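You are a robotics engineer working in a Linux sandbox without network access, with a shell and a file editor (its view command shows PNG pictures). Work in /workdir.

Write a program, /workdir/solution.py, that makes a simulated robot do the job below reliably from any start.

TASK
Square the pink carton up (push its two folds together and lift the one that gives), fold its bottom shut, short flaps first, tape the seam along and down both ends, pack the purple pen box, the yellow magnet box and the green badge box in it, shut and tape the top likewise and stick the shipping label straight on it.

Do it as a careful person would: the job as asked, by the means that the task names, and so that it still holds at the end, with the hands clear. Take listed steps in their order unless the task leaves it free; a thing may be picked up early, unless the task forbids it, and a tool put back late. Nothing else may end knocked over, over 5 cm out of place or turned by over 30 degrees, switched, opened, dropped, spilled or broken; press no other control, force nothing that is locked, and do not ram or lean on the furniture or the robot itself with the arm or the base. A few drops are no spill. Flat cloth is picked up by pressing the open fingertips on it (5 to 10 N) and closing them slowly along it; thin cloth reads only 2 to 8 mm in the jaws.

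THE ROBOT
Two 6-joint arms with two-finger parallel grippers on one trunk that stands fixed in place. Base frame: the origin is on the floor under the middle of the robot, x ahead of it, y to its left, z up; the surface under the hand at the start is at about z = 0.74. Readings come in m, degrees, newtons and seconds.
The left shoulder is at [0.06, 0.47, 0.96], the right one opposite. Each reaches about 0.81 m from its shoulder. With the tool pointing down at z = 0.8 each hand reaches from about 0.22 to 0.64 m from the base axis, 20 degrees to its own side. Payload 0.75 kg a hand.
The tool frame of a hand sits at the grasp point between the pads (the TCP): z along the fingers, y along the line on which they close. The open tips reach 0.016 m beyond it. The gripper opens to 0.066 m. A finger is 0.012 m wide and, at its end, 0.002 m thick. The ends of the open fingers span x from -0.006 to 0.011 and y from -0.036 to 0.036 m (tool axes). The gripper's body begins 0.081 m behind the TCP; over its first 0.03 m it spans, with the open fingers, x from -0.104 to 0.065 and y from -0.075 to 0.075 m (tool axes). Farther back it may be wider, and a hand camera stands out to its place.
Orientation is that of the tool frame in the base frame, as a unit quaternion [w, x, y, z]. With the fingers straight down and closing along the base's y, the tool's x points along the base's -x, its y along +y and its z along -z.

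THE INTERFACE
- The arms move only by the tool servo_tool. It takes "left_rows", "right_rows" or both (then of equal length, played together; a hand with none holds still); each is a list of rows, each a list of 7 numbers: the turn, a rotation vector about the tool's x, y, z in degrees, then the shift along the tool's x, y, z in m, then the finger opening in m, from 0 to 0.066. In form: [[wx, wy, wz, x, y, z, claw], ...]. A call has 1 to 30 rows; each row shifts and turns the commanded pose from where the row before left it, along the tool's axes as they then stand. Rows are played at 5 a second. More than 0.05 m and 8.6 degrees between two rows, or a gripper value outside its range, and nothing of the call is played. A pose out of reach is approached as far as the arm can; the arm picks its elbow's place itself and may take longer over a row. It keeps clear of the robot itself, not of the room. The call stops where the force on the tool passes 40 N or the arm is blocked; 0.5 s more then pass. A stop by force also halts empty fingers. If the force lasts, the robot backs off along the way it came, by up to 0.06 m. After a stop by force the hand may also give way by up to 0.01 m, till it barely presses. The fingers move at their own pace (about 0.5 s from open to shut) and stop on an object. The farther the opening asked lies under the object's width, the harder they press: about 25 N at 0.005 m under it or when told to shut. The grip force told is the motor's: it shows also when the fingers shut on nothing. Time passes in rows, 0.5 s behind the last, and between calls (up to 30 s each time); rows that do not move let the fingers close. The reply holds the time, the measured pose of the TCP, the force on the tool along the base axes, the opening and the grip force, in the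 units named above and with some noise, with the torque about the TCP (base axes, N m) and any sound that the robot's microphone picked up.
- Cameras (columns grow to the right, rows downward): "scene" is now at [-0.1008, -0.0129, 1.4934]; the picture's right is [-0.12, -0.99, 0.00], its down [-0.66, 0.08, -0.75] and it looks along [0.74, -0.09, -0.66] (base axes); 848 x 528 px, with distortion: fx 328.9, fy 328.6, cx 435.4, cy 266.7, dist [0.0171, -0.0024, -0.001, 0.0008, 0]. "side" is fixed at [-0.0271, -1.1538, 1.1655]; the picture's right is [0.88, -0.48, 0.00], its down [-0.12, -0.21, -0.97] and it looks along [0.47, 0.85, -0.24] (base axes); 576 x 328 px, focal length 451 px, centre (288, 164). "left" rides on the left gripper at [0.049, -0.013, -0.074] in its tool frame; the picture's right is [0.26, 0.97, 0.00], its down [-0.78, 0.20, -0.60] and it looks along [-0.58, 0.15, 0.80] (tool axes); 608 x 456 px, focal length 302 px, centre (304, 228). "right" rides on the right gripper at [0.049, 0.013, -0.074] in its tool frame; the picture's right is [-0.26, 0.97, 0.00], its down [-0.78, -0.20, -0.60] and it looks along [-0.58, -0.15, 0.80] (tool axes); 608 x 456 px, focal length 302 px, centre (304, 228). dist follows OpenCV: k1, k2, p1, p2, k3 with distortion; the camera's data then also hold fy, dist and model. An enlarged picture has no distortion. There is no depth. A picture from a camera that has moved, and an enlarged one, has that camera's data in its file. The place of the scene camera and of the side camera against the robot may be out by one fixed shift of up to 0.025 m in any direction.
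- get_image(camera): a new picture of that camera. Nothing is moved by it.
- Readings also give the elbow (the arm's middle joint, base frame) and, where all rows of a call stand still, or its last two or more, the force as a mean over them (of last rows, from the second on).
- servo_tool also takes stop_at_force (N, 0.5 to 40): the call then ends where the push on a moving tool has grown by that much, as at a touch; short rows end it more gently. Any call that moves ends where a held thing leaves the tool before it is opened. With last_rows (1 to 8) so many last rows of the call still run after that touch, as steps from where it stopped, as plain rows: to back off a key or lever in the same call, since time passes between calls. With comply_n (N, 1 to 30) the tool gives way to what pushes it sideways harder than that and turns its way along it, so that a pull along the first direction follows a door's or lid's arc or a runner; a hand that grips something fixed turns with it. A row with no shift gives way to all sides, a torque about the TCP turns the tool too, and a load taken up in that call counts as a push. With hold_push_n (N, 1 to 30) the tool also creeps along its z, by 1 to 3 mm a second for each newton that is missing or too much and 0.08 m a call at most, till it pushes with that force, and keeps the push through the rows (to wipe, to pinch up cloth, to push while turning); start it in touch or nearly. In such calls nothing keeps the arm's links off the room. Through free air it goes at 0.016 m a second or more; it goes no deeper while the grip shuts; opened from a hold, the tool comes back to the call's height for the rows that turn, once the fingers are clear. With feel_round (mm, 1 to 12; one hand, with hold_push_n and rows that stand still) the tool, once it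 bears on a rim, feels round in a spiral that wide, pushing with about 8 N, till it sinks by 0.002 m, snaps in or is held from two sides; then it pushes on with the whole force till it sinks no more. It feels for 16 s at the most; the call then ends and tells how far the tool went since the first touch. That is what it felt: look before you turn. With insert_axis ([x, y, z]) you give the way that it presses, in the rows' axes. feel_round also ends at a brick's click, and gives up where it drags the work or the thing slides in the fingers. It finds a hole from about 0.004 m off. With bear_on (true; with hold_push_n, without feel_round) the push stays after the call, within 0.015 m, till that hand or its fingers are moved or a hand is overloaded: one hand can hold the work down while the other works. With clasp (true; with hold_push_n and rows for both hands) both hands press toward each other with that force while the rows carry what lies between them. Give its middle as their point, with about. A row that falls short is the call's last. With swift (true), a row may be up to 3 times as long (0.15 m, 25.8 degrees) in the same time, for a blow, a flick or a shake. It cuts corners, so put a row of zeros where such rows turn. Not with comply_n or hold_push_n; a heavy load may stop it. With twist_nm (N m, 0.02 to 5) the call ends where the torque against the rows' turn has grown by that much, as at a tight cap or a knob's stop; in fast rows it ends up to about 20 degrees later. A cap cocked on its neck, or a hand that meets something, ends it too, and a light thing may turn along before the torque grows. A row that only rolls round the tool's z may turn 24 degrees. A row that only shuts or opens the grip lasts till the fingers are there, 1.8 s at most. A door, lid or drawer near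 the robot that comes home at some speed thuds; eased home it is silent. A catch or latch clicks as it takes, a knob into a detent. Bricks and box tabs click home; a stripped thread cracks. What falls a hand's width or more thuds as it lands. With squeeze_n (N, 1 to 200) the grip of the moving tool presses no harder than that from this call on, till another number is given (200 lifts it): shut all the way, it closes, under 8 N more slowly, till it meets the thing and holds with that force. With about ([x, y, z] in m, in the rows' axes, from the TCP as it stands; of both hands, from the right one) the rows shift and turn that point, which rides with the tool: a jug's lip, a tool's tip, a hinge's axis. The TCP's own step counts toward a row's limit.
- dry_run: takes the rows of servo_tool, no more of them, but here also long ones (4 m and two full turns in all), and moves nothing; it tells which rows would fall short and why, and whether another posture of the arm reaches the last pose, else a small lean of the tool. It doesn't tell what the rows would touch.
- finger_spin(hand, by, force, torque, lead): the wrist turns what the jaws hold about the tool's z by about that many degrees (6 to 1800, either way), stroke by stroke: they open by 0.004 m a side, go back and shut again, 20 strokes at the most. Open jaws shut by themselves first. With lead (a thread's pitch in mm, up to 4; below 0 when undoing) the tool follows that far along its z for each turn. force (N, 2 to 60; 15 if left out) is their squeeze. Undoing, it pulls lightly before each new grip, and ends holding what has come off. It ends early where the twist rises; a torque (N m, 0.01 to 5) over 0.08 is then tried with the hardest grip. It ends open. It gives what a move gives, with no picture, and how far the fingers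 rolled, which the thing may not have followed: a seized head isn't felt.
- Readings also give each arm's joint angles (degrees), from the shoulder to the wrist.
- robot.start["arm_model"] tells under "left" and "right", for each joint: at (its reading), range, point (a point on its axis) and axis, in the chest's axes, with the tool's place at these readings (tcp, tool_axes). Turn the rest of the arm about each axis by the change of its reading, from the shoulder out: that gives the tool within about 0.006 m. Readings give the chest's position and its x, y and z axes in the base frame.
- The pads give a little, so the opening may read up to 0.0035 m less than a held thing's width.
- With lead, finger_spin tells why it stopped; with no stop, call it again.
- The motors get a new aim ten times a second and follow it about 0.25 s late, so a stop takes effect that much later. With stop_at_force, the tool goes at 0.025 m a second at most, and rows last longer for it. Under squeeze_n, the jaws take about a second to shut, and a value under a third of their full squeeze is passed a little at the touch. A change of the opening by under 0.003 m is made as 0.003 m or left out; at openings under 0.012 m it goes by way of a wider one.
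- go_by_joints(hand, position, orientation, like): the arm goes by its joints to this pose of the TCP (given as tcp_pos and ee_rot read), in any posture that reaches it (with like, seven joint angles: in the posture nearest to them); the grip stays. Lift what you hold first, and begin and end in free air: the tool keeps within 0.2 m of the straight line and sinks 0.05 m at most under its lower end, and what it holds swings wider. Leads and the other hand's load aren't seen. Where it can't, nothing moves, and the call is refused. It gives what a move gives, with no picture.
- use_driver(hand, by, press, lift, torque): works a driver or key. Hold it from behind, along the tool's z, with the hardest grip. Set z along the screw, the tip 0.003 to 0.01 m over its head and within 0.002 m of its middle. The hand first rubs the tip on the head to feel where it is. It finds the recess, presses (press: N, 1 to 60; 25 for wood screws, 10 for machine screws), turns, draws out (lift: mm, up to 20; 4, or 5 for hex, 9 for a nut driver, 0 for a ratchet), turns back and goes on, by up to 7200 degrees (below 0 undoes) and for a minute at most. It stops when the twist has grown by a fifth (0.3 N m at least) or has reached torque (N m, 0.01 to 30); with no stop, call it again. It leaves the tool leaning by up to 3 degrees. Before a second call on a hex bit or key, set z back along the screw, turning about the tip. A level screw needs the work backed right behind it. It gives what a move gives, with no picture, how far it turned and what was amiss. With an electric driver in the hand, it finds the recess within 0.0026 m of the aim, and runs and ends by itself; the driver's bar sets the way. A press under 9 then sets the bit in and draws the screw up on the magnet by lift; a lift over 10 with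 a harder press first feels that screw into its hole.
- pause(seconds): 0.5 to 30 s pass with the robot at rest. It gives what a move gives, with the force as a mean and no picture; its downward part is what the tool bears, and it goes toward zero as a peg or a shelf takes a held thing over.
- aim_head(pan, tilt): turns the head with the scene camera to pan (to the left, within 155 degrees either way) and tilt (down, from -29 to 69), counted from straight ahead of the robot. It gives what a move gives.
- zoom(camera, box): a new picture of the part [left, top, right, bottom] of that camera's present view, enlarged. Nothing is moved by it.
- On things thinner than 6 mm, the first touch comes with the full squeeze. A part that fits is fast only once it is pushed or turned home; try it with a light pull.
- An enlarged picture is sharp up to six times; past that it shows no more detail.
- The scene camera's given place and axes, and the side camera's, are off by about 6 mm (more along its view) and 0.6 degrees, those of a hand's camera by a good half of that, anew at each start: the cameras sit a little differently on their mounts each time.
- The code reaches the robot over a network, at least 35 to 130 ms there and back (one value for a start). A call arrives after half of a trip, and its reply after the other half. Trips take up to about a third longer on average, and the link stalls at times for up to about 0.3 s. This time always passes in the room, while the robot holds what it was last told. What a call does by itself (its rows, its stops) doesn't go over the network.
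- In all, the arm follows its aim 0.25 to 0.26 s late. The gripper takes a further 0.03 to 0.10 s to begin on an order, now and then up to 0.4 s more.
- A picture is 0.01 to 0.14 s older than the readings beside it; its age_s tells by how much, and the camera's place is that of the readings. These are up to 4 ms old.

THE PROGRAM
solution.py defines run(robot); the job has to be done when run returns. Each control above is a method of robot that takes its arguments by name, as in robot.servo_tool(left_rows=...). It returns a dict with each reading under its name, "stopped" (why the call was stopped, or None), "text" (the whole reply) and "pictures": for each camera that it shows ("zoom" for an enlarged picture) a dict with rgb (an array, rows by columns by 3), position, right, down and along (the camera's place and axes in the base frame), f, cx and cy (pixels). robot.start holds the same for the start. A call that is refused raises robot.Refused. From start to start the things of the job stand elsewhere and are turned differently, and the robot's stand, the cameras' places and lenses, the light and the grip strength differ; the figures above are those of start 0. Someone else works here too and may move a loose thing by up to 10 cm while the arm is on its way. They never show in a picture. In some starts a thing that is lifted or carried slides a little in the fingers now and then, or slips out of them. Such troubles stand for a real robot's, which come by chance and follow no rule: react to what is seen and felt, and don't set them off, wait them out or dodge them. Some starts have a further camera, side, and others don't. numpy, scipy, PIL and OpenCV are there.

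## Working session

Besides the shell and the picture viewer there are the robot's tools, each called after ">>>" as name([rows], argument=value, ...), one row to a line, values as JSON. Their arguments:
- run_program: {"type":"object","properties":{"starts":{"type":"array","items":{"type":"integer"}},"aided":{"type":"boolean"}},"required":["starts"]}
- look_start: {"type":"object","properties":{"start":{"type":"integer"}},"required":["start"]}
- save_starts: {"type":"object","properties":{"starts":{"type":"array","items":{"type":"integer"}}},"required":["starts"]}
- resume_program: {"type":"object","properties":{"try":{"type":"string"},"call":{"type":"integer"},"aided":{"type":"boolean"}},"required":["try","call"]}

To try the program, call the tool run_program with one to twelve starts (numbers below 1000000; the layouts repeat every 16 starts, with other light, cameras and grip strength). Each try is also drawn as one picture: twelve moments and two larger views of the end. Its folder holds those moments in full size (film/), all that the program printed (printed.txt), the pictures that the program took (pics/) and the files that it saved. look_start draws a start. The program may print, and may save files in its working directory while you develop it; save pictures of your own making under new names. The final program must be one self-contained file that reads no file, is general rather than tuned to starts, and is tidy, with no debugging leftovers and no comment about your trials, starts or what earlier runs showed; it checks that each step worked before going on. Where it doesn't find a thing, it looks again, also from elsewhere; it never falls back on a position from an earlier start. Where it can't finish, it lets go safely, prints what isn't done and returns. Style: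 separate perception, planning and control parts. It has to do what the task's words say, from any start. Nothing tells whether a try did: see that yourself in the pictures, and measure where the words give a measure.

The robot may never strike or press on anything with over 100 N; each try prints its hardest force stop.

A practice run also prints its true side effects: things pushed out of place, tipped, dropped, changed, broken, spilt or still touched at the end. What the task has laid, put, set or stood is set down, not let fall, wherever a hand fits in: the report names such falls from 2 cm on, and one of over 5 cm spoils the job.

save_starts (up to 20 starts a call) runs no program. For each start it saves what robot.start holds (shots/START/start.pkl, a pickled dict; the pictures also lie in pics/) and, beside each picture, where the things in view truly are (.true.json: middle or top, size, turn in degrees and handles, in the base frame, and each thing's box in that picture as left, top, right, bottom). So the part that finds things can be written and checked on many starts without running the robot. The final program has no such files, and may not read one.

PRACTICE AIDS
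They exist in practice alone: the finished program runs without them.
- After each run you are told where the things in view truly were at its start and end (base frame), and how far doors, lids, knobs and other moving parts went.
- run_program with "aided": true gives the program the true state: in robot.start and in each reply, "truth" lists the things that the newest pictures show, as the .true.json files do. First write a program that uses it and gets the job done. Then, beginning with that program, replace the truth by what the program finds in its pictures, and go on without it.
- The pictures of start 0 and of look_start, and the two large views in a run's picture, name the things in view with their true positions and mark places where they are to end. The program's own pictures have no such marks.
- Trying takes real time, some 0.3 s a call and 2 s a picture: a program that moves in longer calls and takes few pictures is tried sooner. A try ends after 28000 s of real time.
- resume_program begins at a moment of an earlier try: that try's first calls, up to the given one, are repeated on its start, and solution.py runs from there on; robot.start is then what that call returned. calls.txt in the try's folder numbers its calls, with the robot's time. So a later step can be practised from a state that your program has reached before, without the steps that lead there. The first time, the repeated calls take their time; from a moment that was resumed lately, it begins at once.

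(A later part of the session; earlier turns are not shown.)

```bash
cd /workdir; cat dev/vision.py
```

```text
from plan import *

from scipy.ndimage import binary_fill_holes
from scipy.optimize import least_squares

# -------------------------------------------------------------- perception

POINT = np.array([0.003, 0, TIP])    # the middle of the shut fingers' ends, in the tool's axes
COLOURS = {'pink': (350, 21, 0.17), 'purple': (269, 24, 0.22), 'yellow': (48, 9, 0.3), 'green': (116, 30, 0.22),
           'orange': (28, 10, 0.5), 'teal': (183, 16, 0.33)}    # hue, its spread, least saturation


class Screen(np.ndarray):
    """The corners of a solid that hides those before it in a list."""


class View:
    """A picture with its colours balanced, and the camera that took it."""

    def __init__(self, picture, white, correction=np.zeros(6), decoys=()):
        self.position = picture['position'] + correction[:3]
        self.axes = turned(correction[3:]) @ np.array([picture['right'], picture['down'], picture['along']])
        self.f, self.centre = picture['f'], np.array([picture['cx'], picture['cy']])
        self.rgb = cv2.GaussianBlur(picture['rgb'].astype(np.float32), (0, 0), 1.0) / np.float32(white)
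        hue, saturation, self.value = cv2.split(cv2.cvtColor(self.rgb, cv2.COLOR_RGB2HSV))
        self.masks = {name: (np.abs(wrap(hue - middle)) < spread) & (saturation > least) & (saturation * self.value > 0.06)
                      for name, (middle, spread, least) in COLOURS.items()}
        self.coloured = np.any(list(self.masks.values()), axis=0)
        self.dark = (self.value < 0.45) & ~self.coloured
        self.plain = ~self.coloured & ~self.dark
        self.masks['pink'] &= self.cover(decoys) == 0

    def project(self, points):
        local = (np.asarray(points) - self.position) @ self.axes.T
        return self.centre + self.f * local[..., :2] / np.maximum(local[..., 2:], 0.02)

    def on_level(self, pixels, z):
        """Where the pixels' rays meet the height z."""
        rays = np.c_[(np.asarray(pixels) - self.centre) / self.f, np.ones(len(pixels))] @ self.axes
        return self.position + rays * (z - self.position[2]) / np.minimum(rays[:, 2:], -1e-3)

    def pixel_size(self, point):
        return (point - self.position) @ self.axes[2] / self.f

    def shows(self, points):
        """Whether the points lie in the picture, and not behind the carton."""
        pixels = np.int32(self.project(points))
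        return np.all((pixels >= 0) & (pixels < self.value.shape[::-1])) and not self.masks['pink'][pixels[:, 1], pixels[:, 0]].any()

    def cover(self, solids):
        """The pixels that convex solids take up."""
        canvas = np.zeros(self.value.shape, np.uint8)
        for points in solids:
            cv2.fillConvexPoly(canvas, cv2.convexHull(np.int32(self.project(points) * 16)), int(not isinstance(points, Screen)), shift=4)
        return canvas

    def layer(self, colour, behind=False):
        """Where a colour is seen, and where it would be: the plain background, or that behind, shows round it."""
        _, parts, statistics, _ = cv2.connectedComponentsWithStats(np.uint8(self.masks[colour]))
        areas = np.r_[0, statistics[1:, cv2.CC_STAT_AREA]]
        mask = (areas > areas.max() / 12)[parts]
        tape = self.masks['orange'] & (colour == 'pink')
        enclosed = binary_fill_holes(cv2.morphologyEx(np.uint8(mask | tape), cv2.MORPH_CLOSE, np.ones((9, 9))))
        return mask, mask | (self.plain | behind) & ~enclosed


def blobs(mask, least=30):
    """The outlines of a mask's parts, the largest first."""
    outlines = cv2.findContours(np.uint8(mask), cv2.RETR_EXTERNAL, cv2.CHAIN_APPROX_NONE)[0]
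    return sorted((o[:, 0] for o in outlines if cv2.contourArea(o) > least), key=cv2.contourArea, reverse=True)


def filled_in(outline, shape):
    return cv2.fillConvexPoly(np.zeros(shape, np.uint8), cv2.convexHull(outline), 1) > 0


def rectangle(points):
    """The smallest rectangle round points on one level, with u along its longer side, and its sides."""
    middle, sides, angle = cv2.minAreaRect(np.float32(points[:, :2]))
    return Place(np.r_[middle, points[0, 2]], wrap(angle + 90 * (sides[1] > sides[0]), 180)), sorted(sides, reverse=True)


def fit(view, layers, model, guess, spread, grains):
    """Make the outlines of model(values), a list of solids for each layer, match the picture, from coarse to fine.

    Gives the values, and the share of the model's visible area that does not match.
    """
    guess, spread = np.array(guess, float), np.array(spread, float)
    corners = np.vstack(sum(model(guess), []))
    size, pixels = view.pixel_size(corners.mean(0)), view.project(corners)
    low = np.maximum(pixels.min(0) - 0.05 / size, 0).astype(int)
    high = np.maximum(pixels.max(0) + 0.05 / size, low + 1).astype(int)
    window = np.s_[low[1]:high[1], low[0]:high[0]]
    seen, known = (np.float32([layer[k][window] for layer in layers]) for k in (0, 1))
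    if min(seen.shape[1:]) * size < 0.04:
        return guess, 1.0

    def drawn(x):
        return np.float32([view.cover(solids)[window] for solids in model(guess + x * spread)]) * known

    def residuals(x, grain):
        scale = min(1, size / grain)
        small = [cv2.GaussianBlur(cv2.resize(image, None, fx=scale, fy=scale, interpolation=cv2.INTER_AREA), (0, 0), 1)
                 for image in drawn(x) - seen]
        return np.r_[np.ravel(small) * 0.25 * (grain / 0.002) ** 1.2, x]

    x = np.zeros(len(guess))
    reach = [np.abs(view.project(np.vstack(sum(model(guess + step), []))) - pixels).max() * size for step in np.diag(spread / 10)]
    for grain in grains:
        steps = np.diag(np.minimum(0.05 * grain / np.maximum(reach, 1e-6), 1))
        now = residuals(x, grain)
        for _ in range(8):
            slopes = np.array([(residuals(x + step, grain) - residuals(x - step, grain)) / (2 * step.sum()) for step in steps])
            change = -np.linalg.solve(slopes @ slopes.T, slopes @ now)
            trials = [(x + change * share, residuals(x + change * share, grain)) for share in (0.4, 1, 2)]
            best, after = min(trials, key=lambda trial: trial[1] @ trial[1])
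            if after @ after > 0.998 * (now @ now):
                break
            x, now = best, after
    model_area = drawn(x)
    return guess + x * spread, np.abs(model_area - seen).sum() / max(model_area.sum(), 1)


# the things' shapes as lists of convex solids

def block(middle, axes, size):
    return np.array([middle + axes @ (np.multiply([x, y, z], size) / 2) for x in (-1, 1) for y in (-1, 1) for z in (-1, 1)])


def drum(middle, axes, radius, length):
    return np.array([middle + axes @ (along(angle) * radius + Z * z) for angle in range(0, 360, 15) for z in (-length / 2, length / 2)])


def carton_solids(eye, middle, u, v, shear, flaps, others):
    """A tube and its flaps' faces toward the eye: those at one end stand at the given angles, the others all alike."""
    across, axis, body, faces = u * cosd(shear) + v * sind(shear), np.cross(u, v), [], []
    normal = np.cross(across, axis)
    walls = {'left': (across * WIDTH, v, u, LENGTH, LONG_HINGE), 'right': (-across * WIDTH, -v, u, LENGTH, LONG_HINGE),
             'far': (u * LENGTH, normal, across, WIDTH, SHORT_HINGE), 'near': (-u * LENGTH, -normal, across, WIDTH, SHORT_HINGE)}
    for name, (offset, out, side, length, hinge) in walls.items():
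        for end, angle in ((axis, flaps.get(name, 0)), (-axis, others)):
            crease, outside = middle + (offset + out * CARD) / 2 + end * hinge, out * cosd(angle) + end * sind(angle)
            body += [crease + (out * CARD + side * length * s) / 2 for s in (-1, 1)]
            start = crease + outside * np.sign((eye - crease) @ outside) * CARD / 2
            faces.append(np.array([start + side * s * (length - CARD) / 2 + (end * cosd(angle) - out * sind(angle)) * r
                                   for s in (-1, 1) for r in (-CARD / 2, FLAP)]))
    return [np.array(body)] + faces


def gun_solids(roller, axes):
    """The orange parts, roll and tape, and the teal ones, hub and handle."""
    roll = roller + axes @ GUN_ROLL
    web = np.vstack([drum(roller, axes, ROLLER, 0.048), block(roll + axes @ [-0.009, -0.051, 0], axes, np.array([0, 0, 0.048]))])
    return [[drum(roll, axes, 0.054, 0.048), web],
            [drum(roll, axes, 0.036, 0.05), block(roller + axes @ GUN_HANDLE, axes, np.array([0.12, 0.024, 0.036]))]]


# finding things in a view

def find_fingertips(view, p, R):
    """The pixel of the shut fingers' point, by the match of their dark wedge; None if it does not stand out."""
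    def wedge(length):
        return [[p + R @ [POINT[0] + x * (0.006 + 0.2 * back), y * (0.0012 + 0.33 * back), TIP - back]
                 for back in (0, length) for x in (-1, 1) for y in (-1, 1)]]

    tip = view.project(p + R @ POINT)
    size = view.pixel_size(p)
    inside, band = view.cover(wedge(0.014)), int(0.012 / size) | 1
    outside = cv2.dilate(inside, cv2.getStructuringElement(cv2.MORPH_ELLIPSE, (band, band))) > view.cover(wedge(0.04))
    if not inside.any():
        return None
    x, y, w, h = cv2.boundingRect(np.uint8(outside) | inside)
    template = np.float32(inside / inside.sum() - outside / outside.sum())[y:y + h, x:x + w]
    scores = cv2.matchTemplate(np.clip((0.85 - view.value) / 0.3, 0, 1) * ~view.coloured, template, cv2.TM_CCORR)
    rows, columns = np.indices(scores.shape)
    _, best, _, at = cv2.minMaxLoc(scores * (np.hypot(columns - x, rows - y) * size < 0.08))
    return tip + at - [x, y] if best > 0.68 else None


def calibration(sightings):
    """The camera's shift and turn, and each arm's joint offsets, that bring the fingertips onto their pixels."""
    spread = np.array([0.015] * 3 + [0.5] * 3 + [1, 0.3, 0.5, 2.5, 2, 0] * 2)

    def split(x):
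        camera, *offsets = np.split(x * spread, 3)
        return camera, dict(zip(HANDS, offsets))

    def misses(x):
        camera, offsets = split(x)
        for view, hand, q, pixel in sightings:
            p, R = forward(hand, q + offsets[hand])
            local = turned(camera[3:]) @ view.axes @ (p + R @ POINT - view.position - camera[:3])
            yield local[:2] - (pixel - view.centre) / view.f * local[2]

    while all(sum(hand == sighting[1] for sighting in sightings) >= 5 for hand in HANDS):
        x = least_squares(lambda x: np.r_[np.ravel(list(misses(x))) / 0.001, x], np.zeros(len(spread))).x
        off = np.linalg.norm(list(misses(x)), axis=1)
        if off.max() < 0.003:
            return split(x)
        sightings = sightings[:off.argmax()] + sightings[off.argmax() + 1:]
    return None


def table_white(picture):
    """The colour of the table, which stands for grey: the commonest of the light and pale ones."""
    samples = cv2.resize(np.float32(picture['rgb']), (32, 20), interpolation=cv2.INTER_AREA).reshape(-1, 3) + 1
    samples = samples[samples.max(1) > 0.45 * np.percentile(samples.max(1), 90)]
    paleness = samples.min(1) / samples.max(1)
    samples = samples[paleness > 0.85 * np.percentile(paleness, 85)]
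    looks = np.log(samples) - np.log(samples).mean(1, keepdims=True) * 0.75
    alike = np.abs(looks[:, None] - looks).max(2) < 0.04
    return np.median(samples[alike[alike.sum(1).argmax()]], axis=0)


def find_decoys(view):
    """Generous outlines of whatever is pink behind the work, like drawings of the carton."""
    outlines = [view.on_level(outline, TABLE) for outline in blobs(view.masks['pink'], 10)]
    return [1.3 * points - 0.3 * points.mean(0) for points in outlines if points[:, 0].min() > 0.68]


def find_table_edge(view):
    """How far ahead the table begins."""
    xs = np.arange(0.2, 0.45, 0.002)
    pixels = np.float32(view.project([[[x, y, TABLE] for x in xs] for y in np.linspace(-0.45, 0.4, 40)]))
    grey = cv2.remap(np.float32(view.plain & (view.value > 0.88)), pixels, None, cv2.INTER_NEAREST).mean(0)
    return xs[np.argmax(grey > grey.max() / 2)] if grey.max() > 0.25 else None


def on_table(view, mask, z, depth=0.82):
    """The mask's parts, largest first, as points on a level; those beyond the work's part of the table are left out."""
    for outline in blobs(cv2.morphologyEx(np.uint8(mask), cv2.MORPH_CLOSE, np.ones((3, 3)))):
        points = view.on_level(outline, z)
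        if 0.22 < points[:, 0].mean() < depth and abs(points[:, 1].mean()) < 0.75:
            yield outline, points


def find_box(view, name):
    """A box's place and its size as it lies, on its bottom or on a side."""
    length, width, height = BOXES[name]
    pixels = [outline for outline, _ in on_table(view, view.masks[name], TABLE + height / 2)]
    if not pixels:
        return None
    near = [p for p in pixels if np.linalg.norm(p.mean(0) - pixels[0].mean(0)) * view.pixel_size(X / 2 + Z * TABLE) < length]
    whole = filled_in(np.vstack(near), view.value.shape)
    first = rectangle(view.on_level(np.vstack(near), TABLE + height / 2))[0]
    layers, results = [(whole, whole | view.plain)], []
    for k, size in enumerate(([length, width, height], [length, height, width], [width, height, length])):
        for turn in (0, 45, 90, 135) if length < 0.1 else (0,):
            (x, y, yaw), misfit = fit(view, layers, lambda v: [[block([v[0], v[1], TABLE + size[2] / 2], rot(Z, v[2]), size)]],
                                      [*first.middle[:2], first.yaw + turn], [0.02, 0.02, 40], (0.003, 0.001))
            results.append((misfit + 0.03 * (k > 0), Place(np.array([x, y, TABLE + size[2] / 2]), wrap(yaw, 180), size)))
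        if min(misfit for misfit, _ in results) < 0.07:
            break
    misfit, box = min(results, key=lambda result: result[0])
    return box if misfit < 0.25 else None


def find_label(view, ground, z):
    """The bright label that lies level at the height z, within the outline of a mask."""
    for outline, points in on_table(view, ground, z):
        within = filled_in(outline, view.value.shape)
        paper = cv2.morphologyEx(np.uint8(within & view.plain & (view.value > 0.8)), cv2.MORPH_CLOSE, np.ones((5, 5)))
        for inner, points in on_table(view, cv2.morphologyEx(paper, cv2.MORPH_OPEN, np.ones((7, 7))), z):
            first, sides = rectangle(points)
            if abs(sides[0] - LABEL[0]) < 0.025 and abs(sides[1] - LABEL[1]) < 0.03:
                (x, y, yaw), misfit = fit(view, [(cv2.fillPoly(np.zeros_like(paper), [inner], 1), within)],
                                          lambda v: [[block([v[0], v[1], z], rot(Z, v[2]), [*LABEL, 0])]],
                                          [*first.middle[:2], first.yaw], [0.02, 0.02, 20], (0.003, 0.001))
                if misfit < 0.15:
                    return Place(np.array([x, y, z]), wrap(yaw, 180))
    return None


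def find_fed_label(view):
    feeder = cv2.morphologyEx(np.uint8((view.value < 0.62) & ~view.coloured), cv2.MORPH_OPEN, np.ones((3, 3)))
    return find_label(view, feeder, TABLE + FEEDER[2])


def find_lying_gun(view):
    """The roller and the axes of the gun: on its side plate as a rule, but after a fall on any of its sides."""
    level, layers = TABLE + GUN_LEVEL, [view.layer('orange'), view.layer('teal')]
    handle = next((points.mean(0) for _, points in on_table(view, view.masks['teal'], level, 0.95)), None)
    rolls = [points.mean(0) for _, points in on_table(view, view.masks['orange'], level, 0.95) if min(rectangle(points)[1]) > 0.04]
    if handle is None or not rolls:
        return None
    roll = min(rolls, key=lambda roll: np.linalg.norm(roll - handle))

    def matched(rise, turn, yaw):
        resting = rot(Y, -rise) @ rot(X, turn)
        height = TABLE + 0.004 * cosd(turn) ** 2 - np.vstack(sum(gun_solids(np.zeros(3), resting), []))[:, 2].min()

        def pose(v):
            axes = rot(Z, v[2]) @ resting
            return np.r_[v[:2] - (axes @ GUN_ROLL)[:2], height], axes

        def solids(v):
            roller, axes = pose(v)
            return [layer + [(roller + GUN_PLATE @ axes.T).view(Screen)] * plate_in_front for layer in gun_solids(roller, axes)]

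        plate_in_front = int((view.position - roll) @ rot(Z, yaw) @ resting @ Z < -GUN_LEVEL)
        values, misfit = fit(view, layers, solids, [*roll[:2], yaw], [0.03, 0.03, 15], (0.012, 0.005, 0.0015))
        roller, axes = pose(values)
        return misfit + (not view.shows(roller + np.array([GUN_TAIL, GUN_ROLL]) @ axes.T)), (roller, axes)

    results = []
    for more in (0, 25, -25, 180):
        for rise, turn in GUN_RESTS:
            if not any(misfit < 0.25 for misfit, _ in results):
                results.append(matched(rise, turn, heading(roll - handle) - 12 * cosd(turn) + more))
    print('   gun misfit', [round(float(r[0]), 2) for r in results][-6:], np.round(min(results, key=lambda r: r[0])[1][0], 3), np.round(min(results, key=lambda r: r[0])[1][1][2], 1))  # dev
    misfit, gun = min(results, key=lambda result: result[0])
    return gun if misfit < 0.42 else None


def find_held_gun(view, carton, hold, p, R, push):
    """How the gun sits in a tool at p, R: it may have slid, and swung round the line on which the fingers close."""
    def solids(v):
        return gun_solids(*held_gun(hold.moved(*v), p, R, push))
    (orange, known), teal = (view.layer(colour, view.masks['pink']) for colour in ('orange', 'teal'))
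    clear = view.cover([block(carton.at(z=LID - 0.03), rot(Z, carton.yaw), [LENGTH + 0.02, 0.064, 0.06])]) == 0
    match = partial(fit, view, [(orange & clear, known & clear), teal], solids, grains=(0.012, 0.005, 0.002))
    values, misfit = match([0, 0, 0.06], [0.002, 8, 0.03])
    if misfit > 0.4:
        values, misfit = min((match([0, swing, 0.03], [0.02, 15, 0.03]) for swing in (0, -25, 25)), key=lambda result: result[1])
    print('   held', np.round(values * [1000, 1, 1000]), round(misfit, 2))  # dev
    aside, swing, out = values
    return hold.moved(aside, swing, out - GUN_CREEP if out > 0.026 else 0) if misfit < 0.7 else None


def pink_middle(view, z):
    return next((points.mean(0) for outline, points in on_table(view, view.masks['pink'], z) if max(rectangle(points)[1]) > 0.15), None)


def match_tube(view, middle, yaw, opening, doubt=30):
    """The misfit of a carton that lies on a long wall, its place, and how far it has opened."""
    def place(v):
        return Place(np.array([v[0], v[1], TABLE + CARD + WIDTH / 2 * sind(v[3])]), v[2])
    values, misfit = fit(view, [view.layer('pink')], lambda v: [carton_solids(view.position, place(v).middle, place(v).u, Z, v[3], {}, 0)],
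                         [*middle[:2], yaw, opening], [0.05, 0.05, 20, doubt], (0.015, 0.006, 0.002))
    return misfit, place(values), values[3]


def find_tube(view):
    middle, results = pink_middle(view, TABLE + 0.06), []
    if middle is None:
        return None
    for yaw, opening in ((-90, 85), (-90, 15), (-65, 10), (-90, 45), (-65, 85), (-115, 85), (-115, 10), (-40, 85)):
        results.append(match_tube(view, middle, yaw, opening))
        if results[-1][0] < 0.025:
            break
    print('   tube', [(round(float(r[0]), 3), round(r[2])) for r in results])  # dev
    best = min(results, key=lambda result: result[0])
    return best if best[0] < 0.12 else None


def find_carton(view, guess, flaps):
    """The misfit of a carton that stands as high as guess, its place, and the angles of its upper flaps."""
    height, layers, results = guess.middle[2], [view.layer('pink')], []
    spread = [0.03, 0.03, 15, 3 if height > UPRIGHT else 0.3, 12, 12, 12, 12]

    def solids(v):
        carton = Place(np.array([v[0], v[1], height]), v[2])
        return [carton_solids(view.position, carton.middle, carton.u, carton.a, v[3], dict(zip(flaps, v[4:])), 0 if height > UPRIGHT else 90)]

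    middle = pink_middle(view, height)
    if middle is None:
        return None
    for start, turn in [(guess.middle, 0)] + [(middle, turn) for turn in (0, 30, -30, 60, -60, 90)]:
        values, misfit = fit(view, layers, solids, [*start[:2], wrap(guess.yaw + turn + 45, 180) - 45, 90, *flaps.values()], spread, (0.012, 0.005))
        for k in range(4, 8):
            for angle in (-20, 0, 30, 55) + (90,) * (k > 5):
                trial, less = fit(view, layers, solids, np.r_[values[:k], angle, values[k + 1:]], spread, ())
                if less < misfit - 0.005:
                    values, misfit = trial, less
        results.append(fit(view, layers, solids, values, spread, (0.005, 0.002)))
        if results[-1][1] < 0.08:
            break
    values, misfit = min(results, key=lambda result: result[1])
    print('   carton', [round(float(r[1]), 3) for r in results], np.round(values[:2] * 1000), np.round(values[2:]))  # dev
    carton = Place(np.r_[values[:2], height], values[2], (LENGTH + 2 * CARD, WIDTH + 2 * CARD))
    return (misfit, carton, dict(zip(flaps, np.minimum(values[4:], 95)))) if misfit < 0.12 else None


def find_standing(view, guess, flaps):
    """The place of a carton that stands on its flaps; False if it is lying."""
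    standing = find_carton(view, guess, flaps)
    lying = None if standing and standing[0] < 0.03 else find_tube(view)
    if standing and (not lying or standing[0] < lying[0]):
        return standing[1]
    return False if lying else None


def find_packed(view, carton, name):
    """True if the box shows in the carton's mouth; else its place on the table."""
    mouth = view.cover([block(carton.at(z=LID + FLAP / 2), rot(Z, carton.yaw), [LENGTH, WIDTH, FLAP])]) > 0
    inside, area = view.masks[name] & mouth, view.pixel_size(carton.middle) ** 2
    if cv2.morphologyEx(np.uint8(inside), cv2.MORPH_OPEN, np.ones((3, 3))).sum() * area > max(4e-5, view.masks[name].sum() * area / 2):
        return True
    return find_box(view, name)


def taped(view, carton, spots, half):
    """The share of the spots (u, z) that tape crosses within half of the seam's line; it is much less blue than the card."""
    points = [[carton.at(u, a, LID + z) for a in np.arange(-half, half + 0.001, 0.004)] for u, z in spots]
    red, green, blue = cv2.remap(view.rgb, np.float32(view.project(points)), None, cv2.INTER_LINEAR).T
    print('   tape', ''.join('%x' % min(n, 15) for n in (green - blue > 0.13 * red).sum(0)))  # dev
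    return np.mean((green - blue > 0.13 * red).sum(0) >= 7)


def seam_tape(view, carton):
    return taped(view, carton, [(u, 0) for u in np.arange(-0.11, 0.111, 0.004)], 0.018)


def end_is_taped(view, carton, end):
    """Whether the tape runs down the far (1) or the near (-1) end."""
    taped(view, carton, [(end * (LENGTH / 2 + CARD), -down) for down in np.arange(0, 0.1, 0.005)], 0.044)  # dev
    return taped(view, carton, [(end * (LENGTH / 2 + CARD), -down) for down in np.arange(0.014, 0.036, 0.002)], 0.044) > 0.75


def first_found(what, finder, views):
    found = next((found for found in map(finder, views) if found is not None), None)
    require(found is not None, f'the {what} is not to be seen')
    return found


class Eyes:
    """Finds things with the head's camera and, where that fails, from elsewhere."""

    WHOLE = (np.array([0.48, -0.08, TABLE]), 0.38)
    OPEN_FLAPS = {'left': -15, 'right': -15, 'near': 0, 'far': 0}

    def __init__(self, arms):
        self.arms, self.correction, self.decoys, self.pan = arms, np.zeros(6), [], None

    def turn_head(self, pan):
        if pan != self.pan:
            self.arms.call('aim_head', pan=pan, tilt=50)
            self.pan, self.overview = pan, self.arms.call('get_image', camera='scene')['pictures']['scene']

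    def zoom(self, point, half):
        """A picture that reaches half above and below a point."""
        whole = View(self.overview, 255, self.correction)
        size = np.array(whole.value.shape[::-1])
        reach = size * min(half / whole.pixel_size(point) / size[1], 0.49)
        middle = np.clip(whole.project(point), reach, size - reach)
        return self.arms.call('zoom', camera='scene', box=np.int32([middle - reach, middle + reach]).ravel().tolist())['pictures']['zoom']

    def view(self, point, half, pan=0):
        self.turn_head(pan)
        return View(self.zoom(point, half), self.white, self.correction, self.decoys)

    def hand_view(self, hand):
        arm = self.arms[hand]
        picture, (p, R) = self.arms.call('get_image', camera=hand)['pictures'][hand], forward(hand, arm.q - arm.offset)
        placed = {key: arm.R @ R.T @ picture[key] for key in ('right', 'down', 'along')}
        return View({**picture, **placed, 'position': arm.p + arm.R @ R.T @ (picture['position'] - p)}, table_white(picture))

    def views(self, point, half):
        yield self.view(point, half)
        yield from (self.view(*self.WHOLE, pan) for pan in (0, 20, -20))
        yield from map(self.hand_view, HANDS)

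    def find(self, what, finder, point=WHOLE[0], half=WHOLE[1]):
        return first_found(what, finder, self.views(point, half))

    def balance(self):
        self.turn_head(0)
        self.white = table_white(self.zoom(*self.WHOLE))

    def sighting(self, hand):
        """The view and the pixel of a hand's shut fingertips, with its joints as they read."""
        arm = self.arms[hand]
        view = self.view(arm.tip, 0.11)
        pixel = find_fingertips(view, arm.p, arm.R)
        return [] if pixel is None else [(view, hand, arm.q, pixel)]

    def boxes(self, names):
        view = self.view(*self.WHOLE)
        return {name: find_box(view, name) or self.find(f'{name} box', lambda view: find_box(view, name)) for name in names}

    def carton(self, guess, flaps):
        return self.find('carton', lambda view: find_carton(view, guess, flaps), guess.at(z=0.01), 0.22)[1:]
```

```bash
cd /workdir; cat dev/plan.py | head -330
```

```text
from core import *

# ------------------------------------------------------- the things' shapes

TABLE = 0.74
LENGTH, WIDTH, HEIGHT, FLAP, CARD = 0.24, 0.17, 0.101, 0.085, 0.004
SHORT_HINGE, LONG_HINGE = 0.0465, 0.0515     # from the carton's middle, along its tube
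LID = LONG_HINGE + CARD / 2                  # the outside of the shut long flaps
ON_FLAPS, UPRIGHT = TABLE + FLAP + LONG_HINGE, TABLE + LID    # height of the carton's middle
ROLLER = 0.012
BOXES = {'purple': (0.165, 0.036, 0.03), 'yellow': (0.075, 0.05, 0.032), 'green': (0.055, 0.05, 0.036)}
HAND_SHAPE = np.array([[0, s * 0.036, TIP] for s in (-1, 1)] + [[0, s * 0.076, -0.08] for s in (-1, 1)] + [[0.064, 0, -0.07], [-0.104, 0, -0.09]])
LABEL, FEEDER = (0.114, 0.076), (0.118, 0.12, 0.075)


class Place(namedtuple('Place', 'middle yaw size', defaults=[None])):
    """An upright frame: u along the thing, a across it to the left."""

    @property
    def u(self):
        return along(self.yaw)

    @property
    def a(self):
        return along(self.yaw + 90)

    def at(self, u=0.0, a=0.0, z=0.0):
        return self.middle + self.u * u + self.a * a + Z * z

    def toward(self, other, t):
        return Place(self.middle + (other.middle - self.middle) * t, self.yaw + wrap(other.yaw - self.yaw) * t)

    def near(self, other, distance, turn, period=360):
        return np.linalg.norm(other.middle - self.middle) < distance and abs(wrap(other.yaw - self.yaw, period)) < turn


# the tape gun, in its own axes: from the roller, x away from the handle, y toward the blade
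GUN_GRIP, GUN_MASS, GUN_WEIGHT = np.array([-0.19, 0.033, -0.004]), np.array([-0.12, 0.045, 0]), 4.5
GUN_ROLL, GUN_HANDLE = np.array([-0.107, 0.0615, 0]), np.array([-0.235, 0.033, 0])
GUN_HEAD, GUN_TAIL = np.array([-0.008, 0.008, 0.008]), np.array([-0.25, 0.033, 0])
GUN_PLATE = np.array([[x, y, -0.028] for x, y in ((-0.185, 0.016), (-0.185, 0.07), (-0.073, 0.07), (0.003, 0.006), (-0.003, -0.004))])
GUN_RESTS = ((0, 0), (0, 180), (22, -90), (6, 90))    # rise of the roller's end and turn about the handle
GUN_LEVEL = 0.029    # of its middle plane, as it lies
GUN_FLEX = 8.5       # degrees by which the handle yields in the fingers, per N m
GUN_PRY = 3400       # degrees by which it turns in a weak grip, per m that it pries the fingers apart
GUN_CREEP = 0.01     # how far it creeps out through them as it is raised
GRIP_AXES = frame([cosd(92), 0, -sind(92)], x=X)


class Hold(namedtuple('Hold', 'grip axes')):
    """The gun's grip point and its axes in the tool's axes."""

    @property
    def roller(self):
        return self.grip - self.axes @ GUN_GRIP

    @property
    def slid(self):
        """How far the gun has slid through the fingers, along its own axes."""
        return self.grip @ self.axes

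    def moved(self, aside, swing, out):
        return Hold(self.grip + self.axes @ rot(Y, swing) @ [out, 0, aside], self.axes @ rot(Y, swing))

    def twisted(self, degrees):
        return Hold(self.grip, self.axes @ rot(Z, degrees))


FRESH_HOLD = Hold(np.zeros(3), GRIP_AXES.T @ rot(Z, -2))


def gun_flex(axes, push):
    """The turn of the gun in the fingers, in its own axes, under its weight and a push of its roller."""
    torque = np.cross(GUN_MASS - GUN_GRIP, axes.T @ -Z * GUN_WEIGHT) + np.cross(-GUN_GRIP, axes.T @ -np.asarray(push, float))
    return rot(Z, GUN_FLEX * torque[2])


def held_gun(hold, p, R, push):
    """The roller and the axes of the gun in a tool at p, R."""
    unloaded = R @ hold.axes
    axes = unloaded @ gun_flex(unloaded, push)
    return p + R @ hold.grip - axes @ GUN_GRIP, axes


# ---------------------------------------------------------------- planning

def tips(point, R, grip=None, push=(0, 0, 0)):
    """The way that puts the fingertips at point."""
    return Way(point - R @ Z * TIP, R, grip, np.array(push, float))


def follow(hand, q, ways):
    """The least room, in degrees, that the joints have along the ways when they begin at q."""
    room = joint_room(q)
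    for a, b in zip(ways, ways[1:]):
        steps = 1 + int(max(np.linalg.norm(b.p - a.p) / 0.03, angle_between(a.R, b.R) / 10))
        for t in np.arange(1, steps + 1) / steps:
            after = inverse(hand, a.p + (b.p - a.p) * t, slerp(a.R, b.R, t), q)
            if after is None:
                return -90.0
            room, q = min(room, joint_room(after), 45 - np.abs(after - q).max(), abs(after[4]) - 4), after
    return room


def best_posture(hand, ways):
    """The joints to begin with that leave most room along the ways, and that room."""
    q = inverse(hand, ways[0].p, ways[0].R, np.array([0, 0, 90, 0, 60, 0]))
    if q is None:
        return None, -90.0
    postures = (q, np.r_[q[:3], wrap(q[3] + 180), -q[4], wrap(q[5] + 180)])
    return max(((q, follow(hand, q, ways)) for q in postures), key=lambda result: min(result[1], 15) + (result[0][4] > 0))


def in_a_row(plan):
    """A plan is a list of ways, or a tuple of such lists, one for each stage."""
    return sum(plan, []) if isinstance(plan, tuple) else plan


def roomiest(hand, plans):
    """The first plan that leaves the joints room enough, or else the one that leaves most."""
    best = None
    for plan in plans:
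        room = best_posture(hand, in_a_row(plan))[1]
        if best is None or room > best[0]:
            best = room, plan
        if room >= 12:
            break
    return best[1]


def lifted(way, by):
    return Way(way.p + by, way.R, way.grip, np.zeros(3))


def plan_retreat(hand, q, back):
    """Back along the fingers, and then up as far as is needed to clear the carton and the arm reaches."""
    p, R = forward(hand, q)
    ways = [Way(p, R)]
    for point in [p - R @ Z * back + Z * 0.01] + [np.r_[(p - R @ Z * back)[:2], z] for z in np.arange(p[2] + 0.06, 1.09, 0.04)]:
        if follow(hand, q, ways + [Way(point, R)]) > 1:
            ways.append(Way(point, R))
    return ways


def flap_point(carton, inward, angle, radius, off=0.0):
    """A point off the outside of the upper flap that shuts toward inward, and the way to push it."""
    long = abs(inward @ carton.a) > 0.5
    hinge = carton.at(z=LONG_HINGE if long else SHORT_HINGE) - inward * ((WIDTH if long else LENGTH) + CARD) / 2
    normal = inward * cosd(angle) - Z * sind(angle)
    return hinge + (Z * cosd(angle) + inward * sind(angle)) * radius - normal * off, normal


def plan_showing(hand, eye):
    """Postures in which the shut fingers show their point to the eye."""
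    s = HANDS[hand]
    for x, y, z, toward, lean in ((0.4, 0.32, 0.85, 180, 20), (0.32, 0.3, 0.93, -70, 80), (0.52, 0.3, 0.87, -90, 45),
                                  (0.42, 0, 0.85, -90, 35), (0.43, -0.01, 0.96, -112, 85), (0.3, 0.05, 1, -95, 45),
                                  (0.36, 0.2, 0.86, 90, 35), (0.46, 0.2, 0.93, -10, 88), (0.3, -0.1, 0.94, -25, 88)):
        point = np.array([x, s * y, z])
        yield tips(point, frame(leaning(along(s * toward), lean) @ Z, x=eye - point), SHUT)


def plan_overlook(hand, point, nearest):
    """The hand points straight down from short of a point, which its camera sees."""
    toward = unit((point - shoulder(hand)) * [1, 1, 0])
    return roomiest(hand, ([Way(np.r_[point[:2], TABLE + 0.255] - toward * (nearest + more), leaning(toward, 0), OPEN)]
                           for more in (0, 0.03, 0.06, 0.1, 0.15)))


def outline(place, step=0.01):
    """Points round a thing's footprint."""
    us, across = (np.linspace(-s / 2, s / 2, int(s / step) + 2) for s in place.size[:2])
    return np.array([place.at(u, a) for u in us for a in across if u in us[[0, -1]] or a in across[[0, -1]]])


def distance_to(points, places):
    """How far the nearest of the points lies from the things' footprints."""
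    return min(np.linalg.norm(np.maximum(np.abs((points - place.middle) @ np.array([place.u, place.a]).T)
                                         - np.array(place.size[:2]) / 2, 0), axis=1).min() for place in places)


def plan_box_grip(box, pitch, roll=0.0, above=0.0, grip=None):
    """The fingertips on both long sides of a box."""
    return tips(box.at(z=above), rot(box.u, roll) @ leaning(box.u, pitch), grip)


def choose_box_grip(box, others, pitch):
    """The box's frame turned to suit the left hand, and the hand's pitch and roll: as near to upright as it reaches."""
    best = None
    for turn in range(0, 360, 90 if box.size[0] < OPEN - 0.01 else 180):
        place = box._replace(yaw=wrap(box.yaw + turn))
        crowded = max(0, 0.015 - distance_to(np.array([place.at(u, a) for u in (-0.012, 0.012) for a in (-0.045, 0.045)]), others))
        for more in (0, 8, -8, 16, -16, 24, -24, 36, -36):
            for roll in (0, 5, -5, 10, -10, 20, -20):
                ways = [plan_box_grip(place, pitch + more, roll, above) for above in (0.09, 0)]
                cost = abs(more) + 3 * abs(roll) + abs(wrap(place.yaw + 30)) / 10 + 4000 * crowded + 15 * (turn % 180 > 0)
                if (best is None or cost < best[0]) and best_posture('left', ways)[1] > 8:
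                    best = cost, place, pitch + more, roll
    require(best is not None, 'a box is out of reach')
    return best[1:]


def plan_parking(box, others):
    """The nearest free place to the left of the work."""
    places = [Place(np.array([x, y, box.middle[2]]), -15, box.size) for x in (0.38, 0.42, 0.46, 0.5) for y in np.arange(0.27, 0.43, 0.025)]

    def cost(place):
        crowded = max(0, 0.045 - distance_to(outline(place), others))
        return np.linalg.norm(place.middle - box.middle) + 20 * crowded + 5 * max(0, 0.36 - place.at(-box.size[0] / 2)[0])
    return min(places, key=cost)


def plan_drag(flat, goal, hand):
    """A hand comes down on the flat carton, draws it to goal and rises again."""
    def ways(u, z, swing, lean):
        def on(place, above, push=(0, 0, 0)):
            return tips(place.at(u, 0, z + above), leaning(along(place.yaw + swing), lean), OPEN, push)
        pull = 3 * unit(goal.at(u) - flat.at(u)) - Z * 9
        return [on(flat, 0.09), on(flat, 0.015), on(flat, 0, -Z * 9), *(on(flat.toward(goal, t), 0, pull) for t in (0.1, 0.4, 0.7, 1)),
                on(goal, 0, -Z * 6), on(goal, 0.003), on(goal, 0.09)]
    if hand == 'right':
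        return ways(0.2, 0.015, 90, 12)
    return roomiest(hand, (ways(-0.075, 0.011, swing, lean) for swing, lean in ((25, 30), (45, 33), (60, 36), (60, 42))))


def plan_fold(flat, hand, point, lean, push=(0, 0, 0)):
    """Both fingers of a hand against a fold, with the edge of their flanks at point."""
    s = HANDS[hand]
    R = frame(s * flat.u * sind(lean) - Z * cosd(lean), x=-flat.u)
    p = point - R @ fold_contact(hand)
    lowest = min((p + R @ [x, 0, TIP])[2] for x in (-0.005, 0.01))
    return Way(p + Z * max(0, TABLE - lowest), R, OPEN, np.array(push, float))


def fold_contact(hand):
    """Where a fold meets the fingers' flanks, in the tool's axes."""
    return np.array([-0.005, 0, 0.013] if hand == 'left' else [0.011, 0, 0.008])


def plan_corner(flat, fold, angle, push):
    """The right hand's flanks over the corner that rises as the tube opens to angle from its left fold."""
    lean, up = np.interp(angle, (30, 75, 92), (4, -18, -38)), np.interp(angle, (30, 92), (0, 0.012))
    corner = fold + flat.u * (LENGTH + CARD) + (flat.u * cosd(angle) + Z * sind(angle)) * (WIDTH + CARD)
    way = plan_fold(flat, 'right', corner, lean, push)
    return way._replace(p=way.p - way.R @ [0.31 * up, 0, -up])


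def plan_pinch(carton, hand, flare, lean, grip=None, out=0.0, force=0.0):
    """A hand round the edge of the long flap of its side, with the flap turned outward by flare."""
    s = HANDS[hand]
    point, normal = flap_point(carton, -s * carton.a, -flare, FLAP - 0.024)
    R = rot(carton.u, -s * (3 + 0.45 * min(flare, 20))) @ leaning(carton.u, lean)
    return tips(point - carton.u * (0.07 + s * 0.008) + carton.a * s * out, R, grip, -normal * force)


def plan_carry(carton, goal, hand, flare, bend):
    """A hand's ways to pinch its flap, to draw the carton to goal, and to bend the flap outward and let go."""
    def stages(lean):
        take = plan_pinch(carton, hand, flare, lean)
        draw = [lifted(plan_pinch(carton.toward(goal, t), hand, flare, lean), Z * 0.004) for t in np.linspace(0, 1, 5)]
        bent = [plan_pinch(goal, hand, angle, lean, 0.03, 0.013, angle / 14) for angle in (25, 50) if bend]
        free = plan_pinch(goal, hand, 22 if bend else flare, lean, 0.05)
        return ([lifted(take, Z * 0.05)._replace(grip=OPEN), take], draw + [plan_pinch(goal, hand, flare, lean)],
                bent, [free, lifted(free, Z * 0.05)])
    return roomiest(hand, map(stages, (30, 34, 38, 42) if hand == 'left' else (-5, -15)))


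def plan_short_flap(carton, hand, last):
    """From outside the short flap at the hand's end to well past shut, with the fingers' ends square to it at first."""
    inward, ways = HANDS[hand] * carton.u, []
    for angle, radius, lean, swing, off, force in (
            (0, 0.066, 74, 0, 0.035, 0), (3, 0.066, 74, 0, 0.004, 1), (30, 0.064, 62, 0, 0.004, 3), (55, 0.058, 46, 0, 0.004, 4),
            (90, 0.05, 28, -10, 0.005, 4), (120, 0.047, 14, -20, 0.008, 4), (last, 0.047, 5, -20, 0.011, 4)):
        point, normal = flap_point(carton, inward, angle, radius, off)
        ways.append(tips(point, leaning(rot(Z, swing) @ inward, lean), 0.025, normal * force))
    return ways


def plan_long_flap(carton, hand, stances):
    inward, ways = -HANDS[hand] * carton.a, []
    for angle, radius, lean, off, force in stances:
        point, normal = flap_point(carton, inward, angle, radius, off)
        swing = np.interp(angle, (30, 90), (4, 14)) if hand == 'left' else max(0, -22 - carton.yaw) + np.interp(angle, (0, 30, 55), (0, 4, 0))
        ways.append(tips(point - carton.u * (0.005 if hand == 'left' else 0.02), leaning(rot(Z, swing) @ inward, lean), 0.04, normal * force))
    return ways


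def plan_hold(carton, stances):
    """The left hand's fingertips over the carton's top, leaning in from its near end or, swung round, from its side."""
    return [tips(carton.at(u, a, LID + z), leaning(along(carton.yaw - swing), lean), grip, -Z * force)
            for u, a, z, swing, lean, grip, force in stances]


def plan_wedge(carton):
    """The fingers' flanks lie over the near short flap's hinge, which keeps that flap down and the carton in place."""
    above, near, down = plan_hold(carton, [(-0.1, 0.028, z, 8, 58, 0.014, 0) for z in (0.1, 0.03)] + [(-0.093, 0.028, -0.002, 8, 58, 0.014, 0)])
    return [above, near] + [down._replace(push=-Z * 9 - carton.u * 1.5 - carton.a * brace) for brace in (0, 1, 1.5, 1, 0)]


def plan_back_stop(carton):
    """Close to the left long flap's hinge the left hand takes up the push on the right one."""
    return plan_long_flap(carton, 'left', [(0, 0.1, 80, 0.075, 0), (0, 0.034, 86, 0.04, 0), (0, 0.034, 86, 0.012, 0.3)] + [
        (0, radius, 86, 0.006, force) for radius, force in ((0.031, 2.5), (0.03, 3.9), (0.03, 2.6), (0.03, 0.5))])


def plan_first_flap(carton):
    return plan_long_flap(carton, 'right', [(0, 0.1, 80, 0.075, 0), (0, 0.068, 88, 0.06, 0), (0, 0.068, 88, 0.04, 0), (0, 0.065, 84, 0.005, 2.5),
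                                            (30, 0.062, 62, 0.005, 4.5), (55, 0.06, 45, 0.004, 4.5), (90, 0.058, 29, 0.003, 13)])


def plan_climb(carton):
    """From the wedge over the left long flap."""
    return plan_hold(carton, [(-0.105, 0.03, 0.04, 8, 52, 0.014, 0), (-0.11, 0.06, 0.115, 35, 34, 0.04, 0), (-0.03, 0.15, 0.115, 75, 55, 0.04, 0)])


def plan_second_flap(carton):
    return plan_long_flap(carton, 'left', [(0, 0.069, 86, 0.055, 0), (0, 0.069, 82, 0.006, 1.5), (30, 0.067, 65, 0.005, 4),
                                           (55, 0.063, 57, 0.005, 4.5), (90, 0.058, 52, 0.004, 7)])


def plan_straddle(carton):
    """The left hand presses both long flaps down, a finger on each side of the seam."""
    return plan_long_flap(carton, 'left', [(60, 0.06, 55, 0.012, 0)]) + plan_hold(carton, [
        (-0.04, 0.06, 0.075, 60, 46, OPEN, 0), (-0.06, 0.035, 0.08, 35, 34, OPEN, 0), (-0.075, 0.01, 0.075, 10, 46, OPEN, 0),
        (-0.075, 0.006, 0.035, 10, 48, OPEN, 1), (-0.075, 0, 0.004, 10, 48, OPEN, 11)])


def plan_side_hold(carton):
    """The left hand keeps the carton in place, beside the tape's track."""
    return plan_hold(carton, [(-0.075, 0, 0.025, 10, 48, 0.02, 0), (-0.06, 0.066, 0.03, 35, 36, 0.012, 0),
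```

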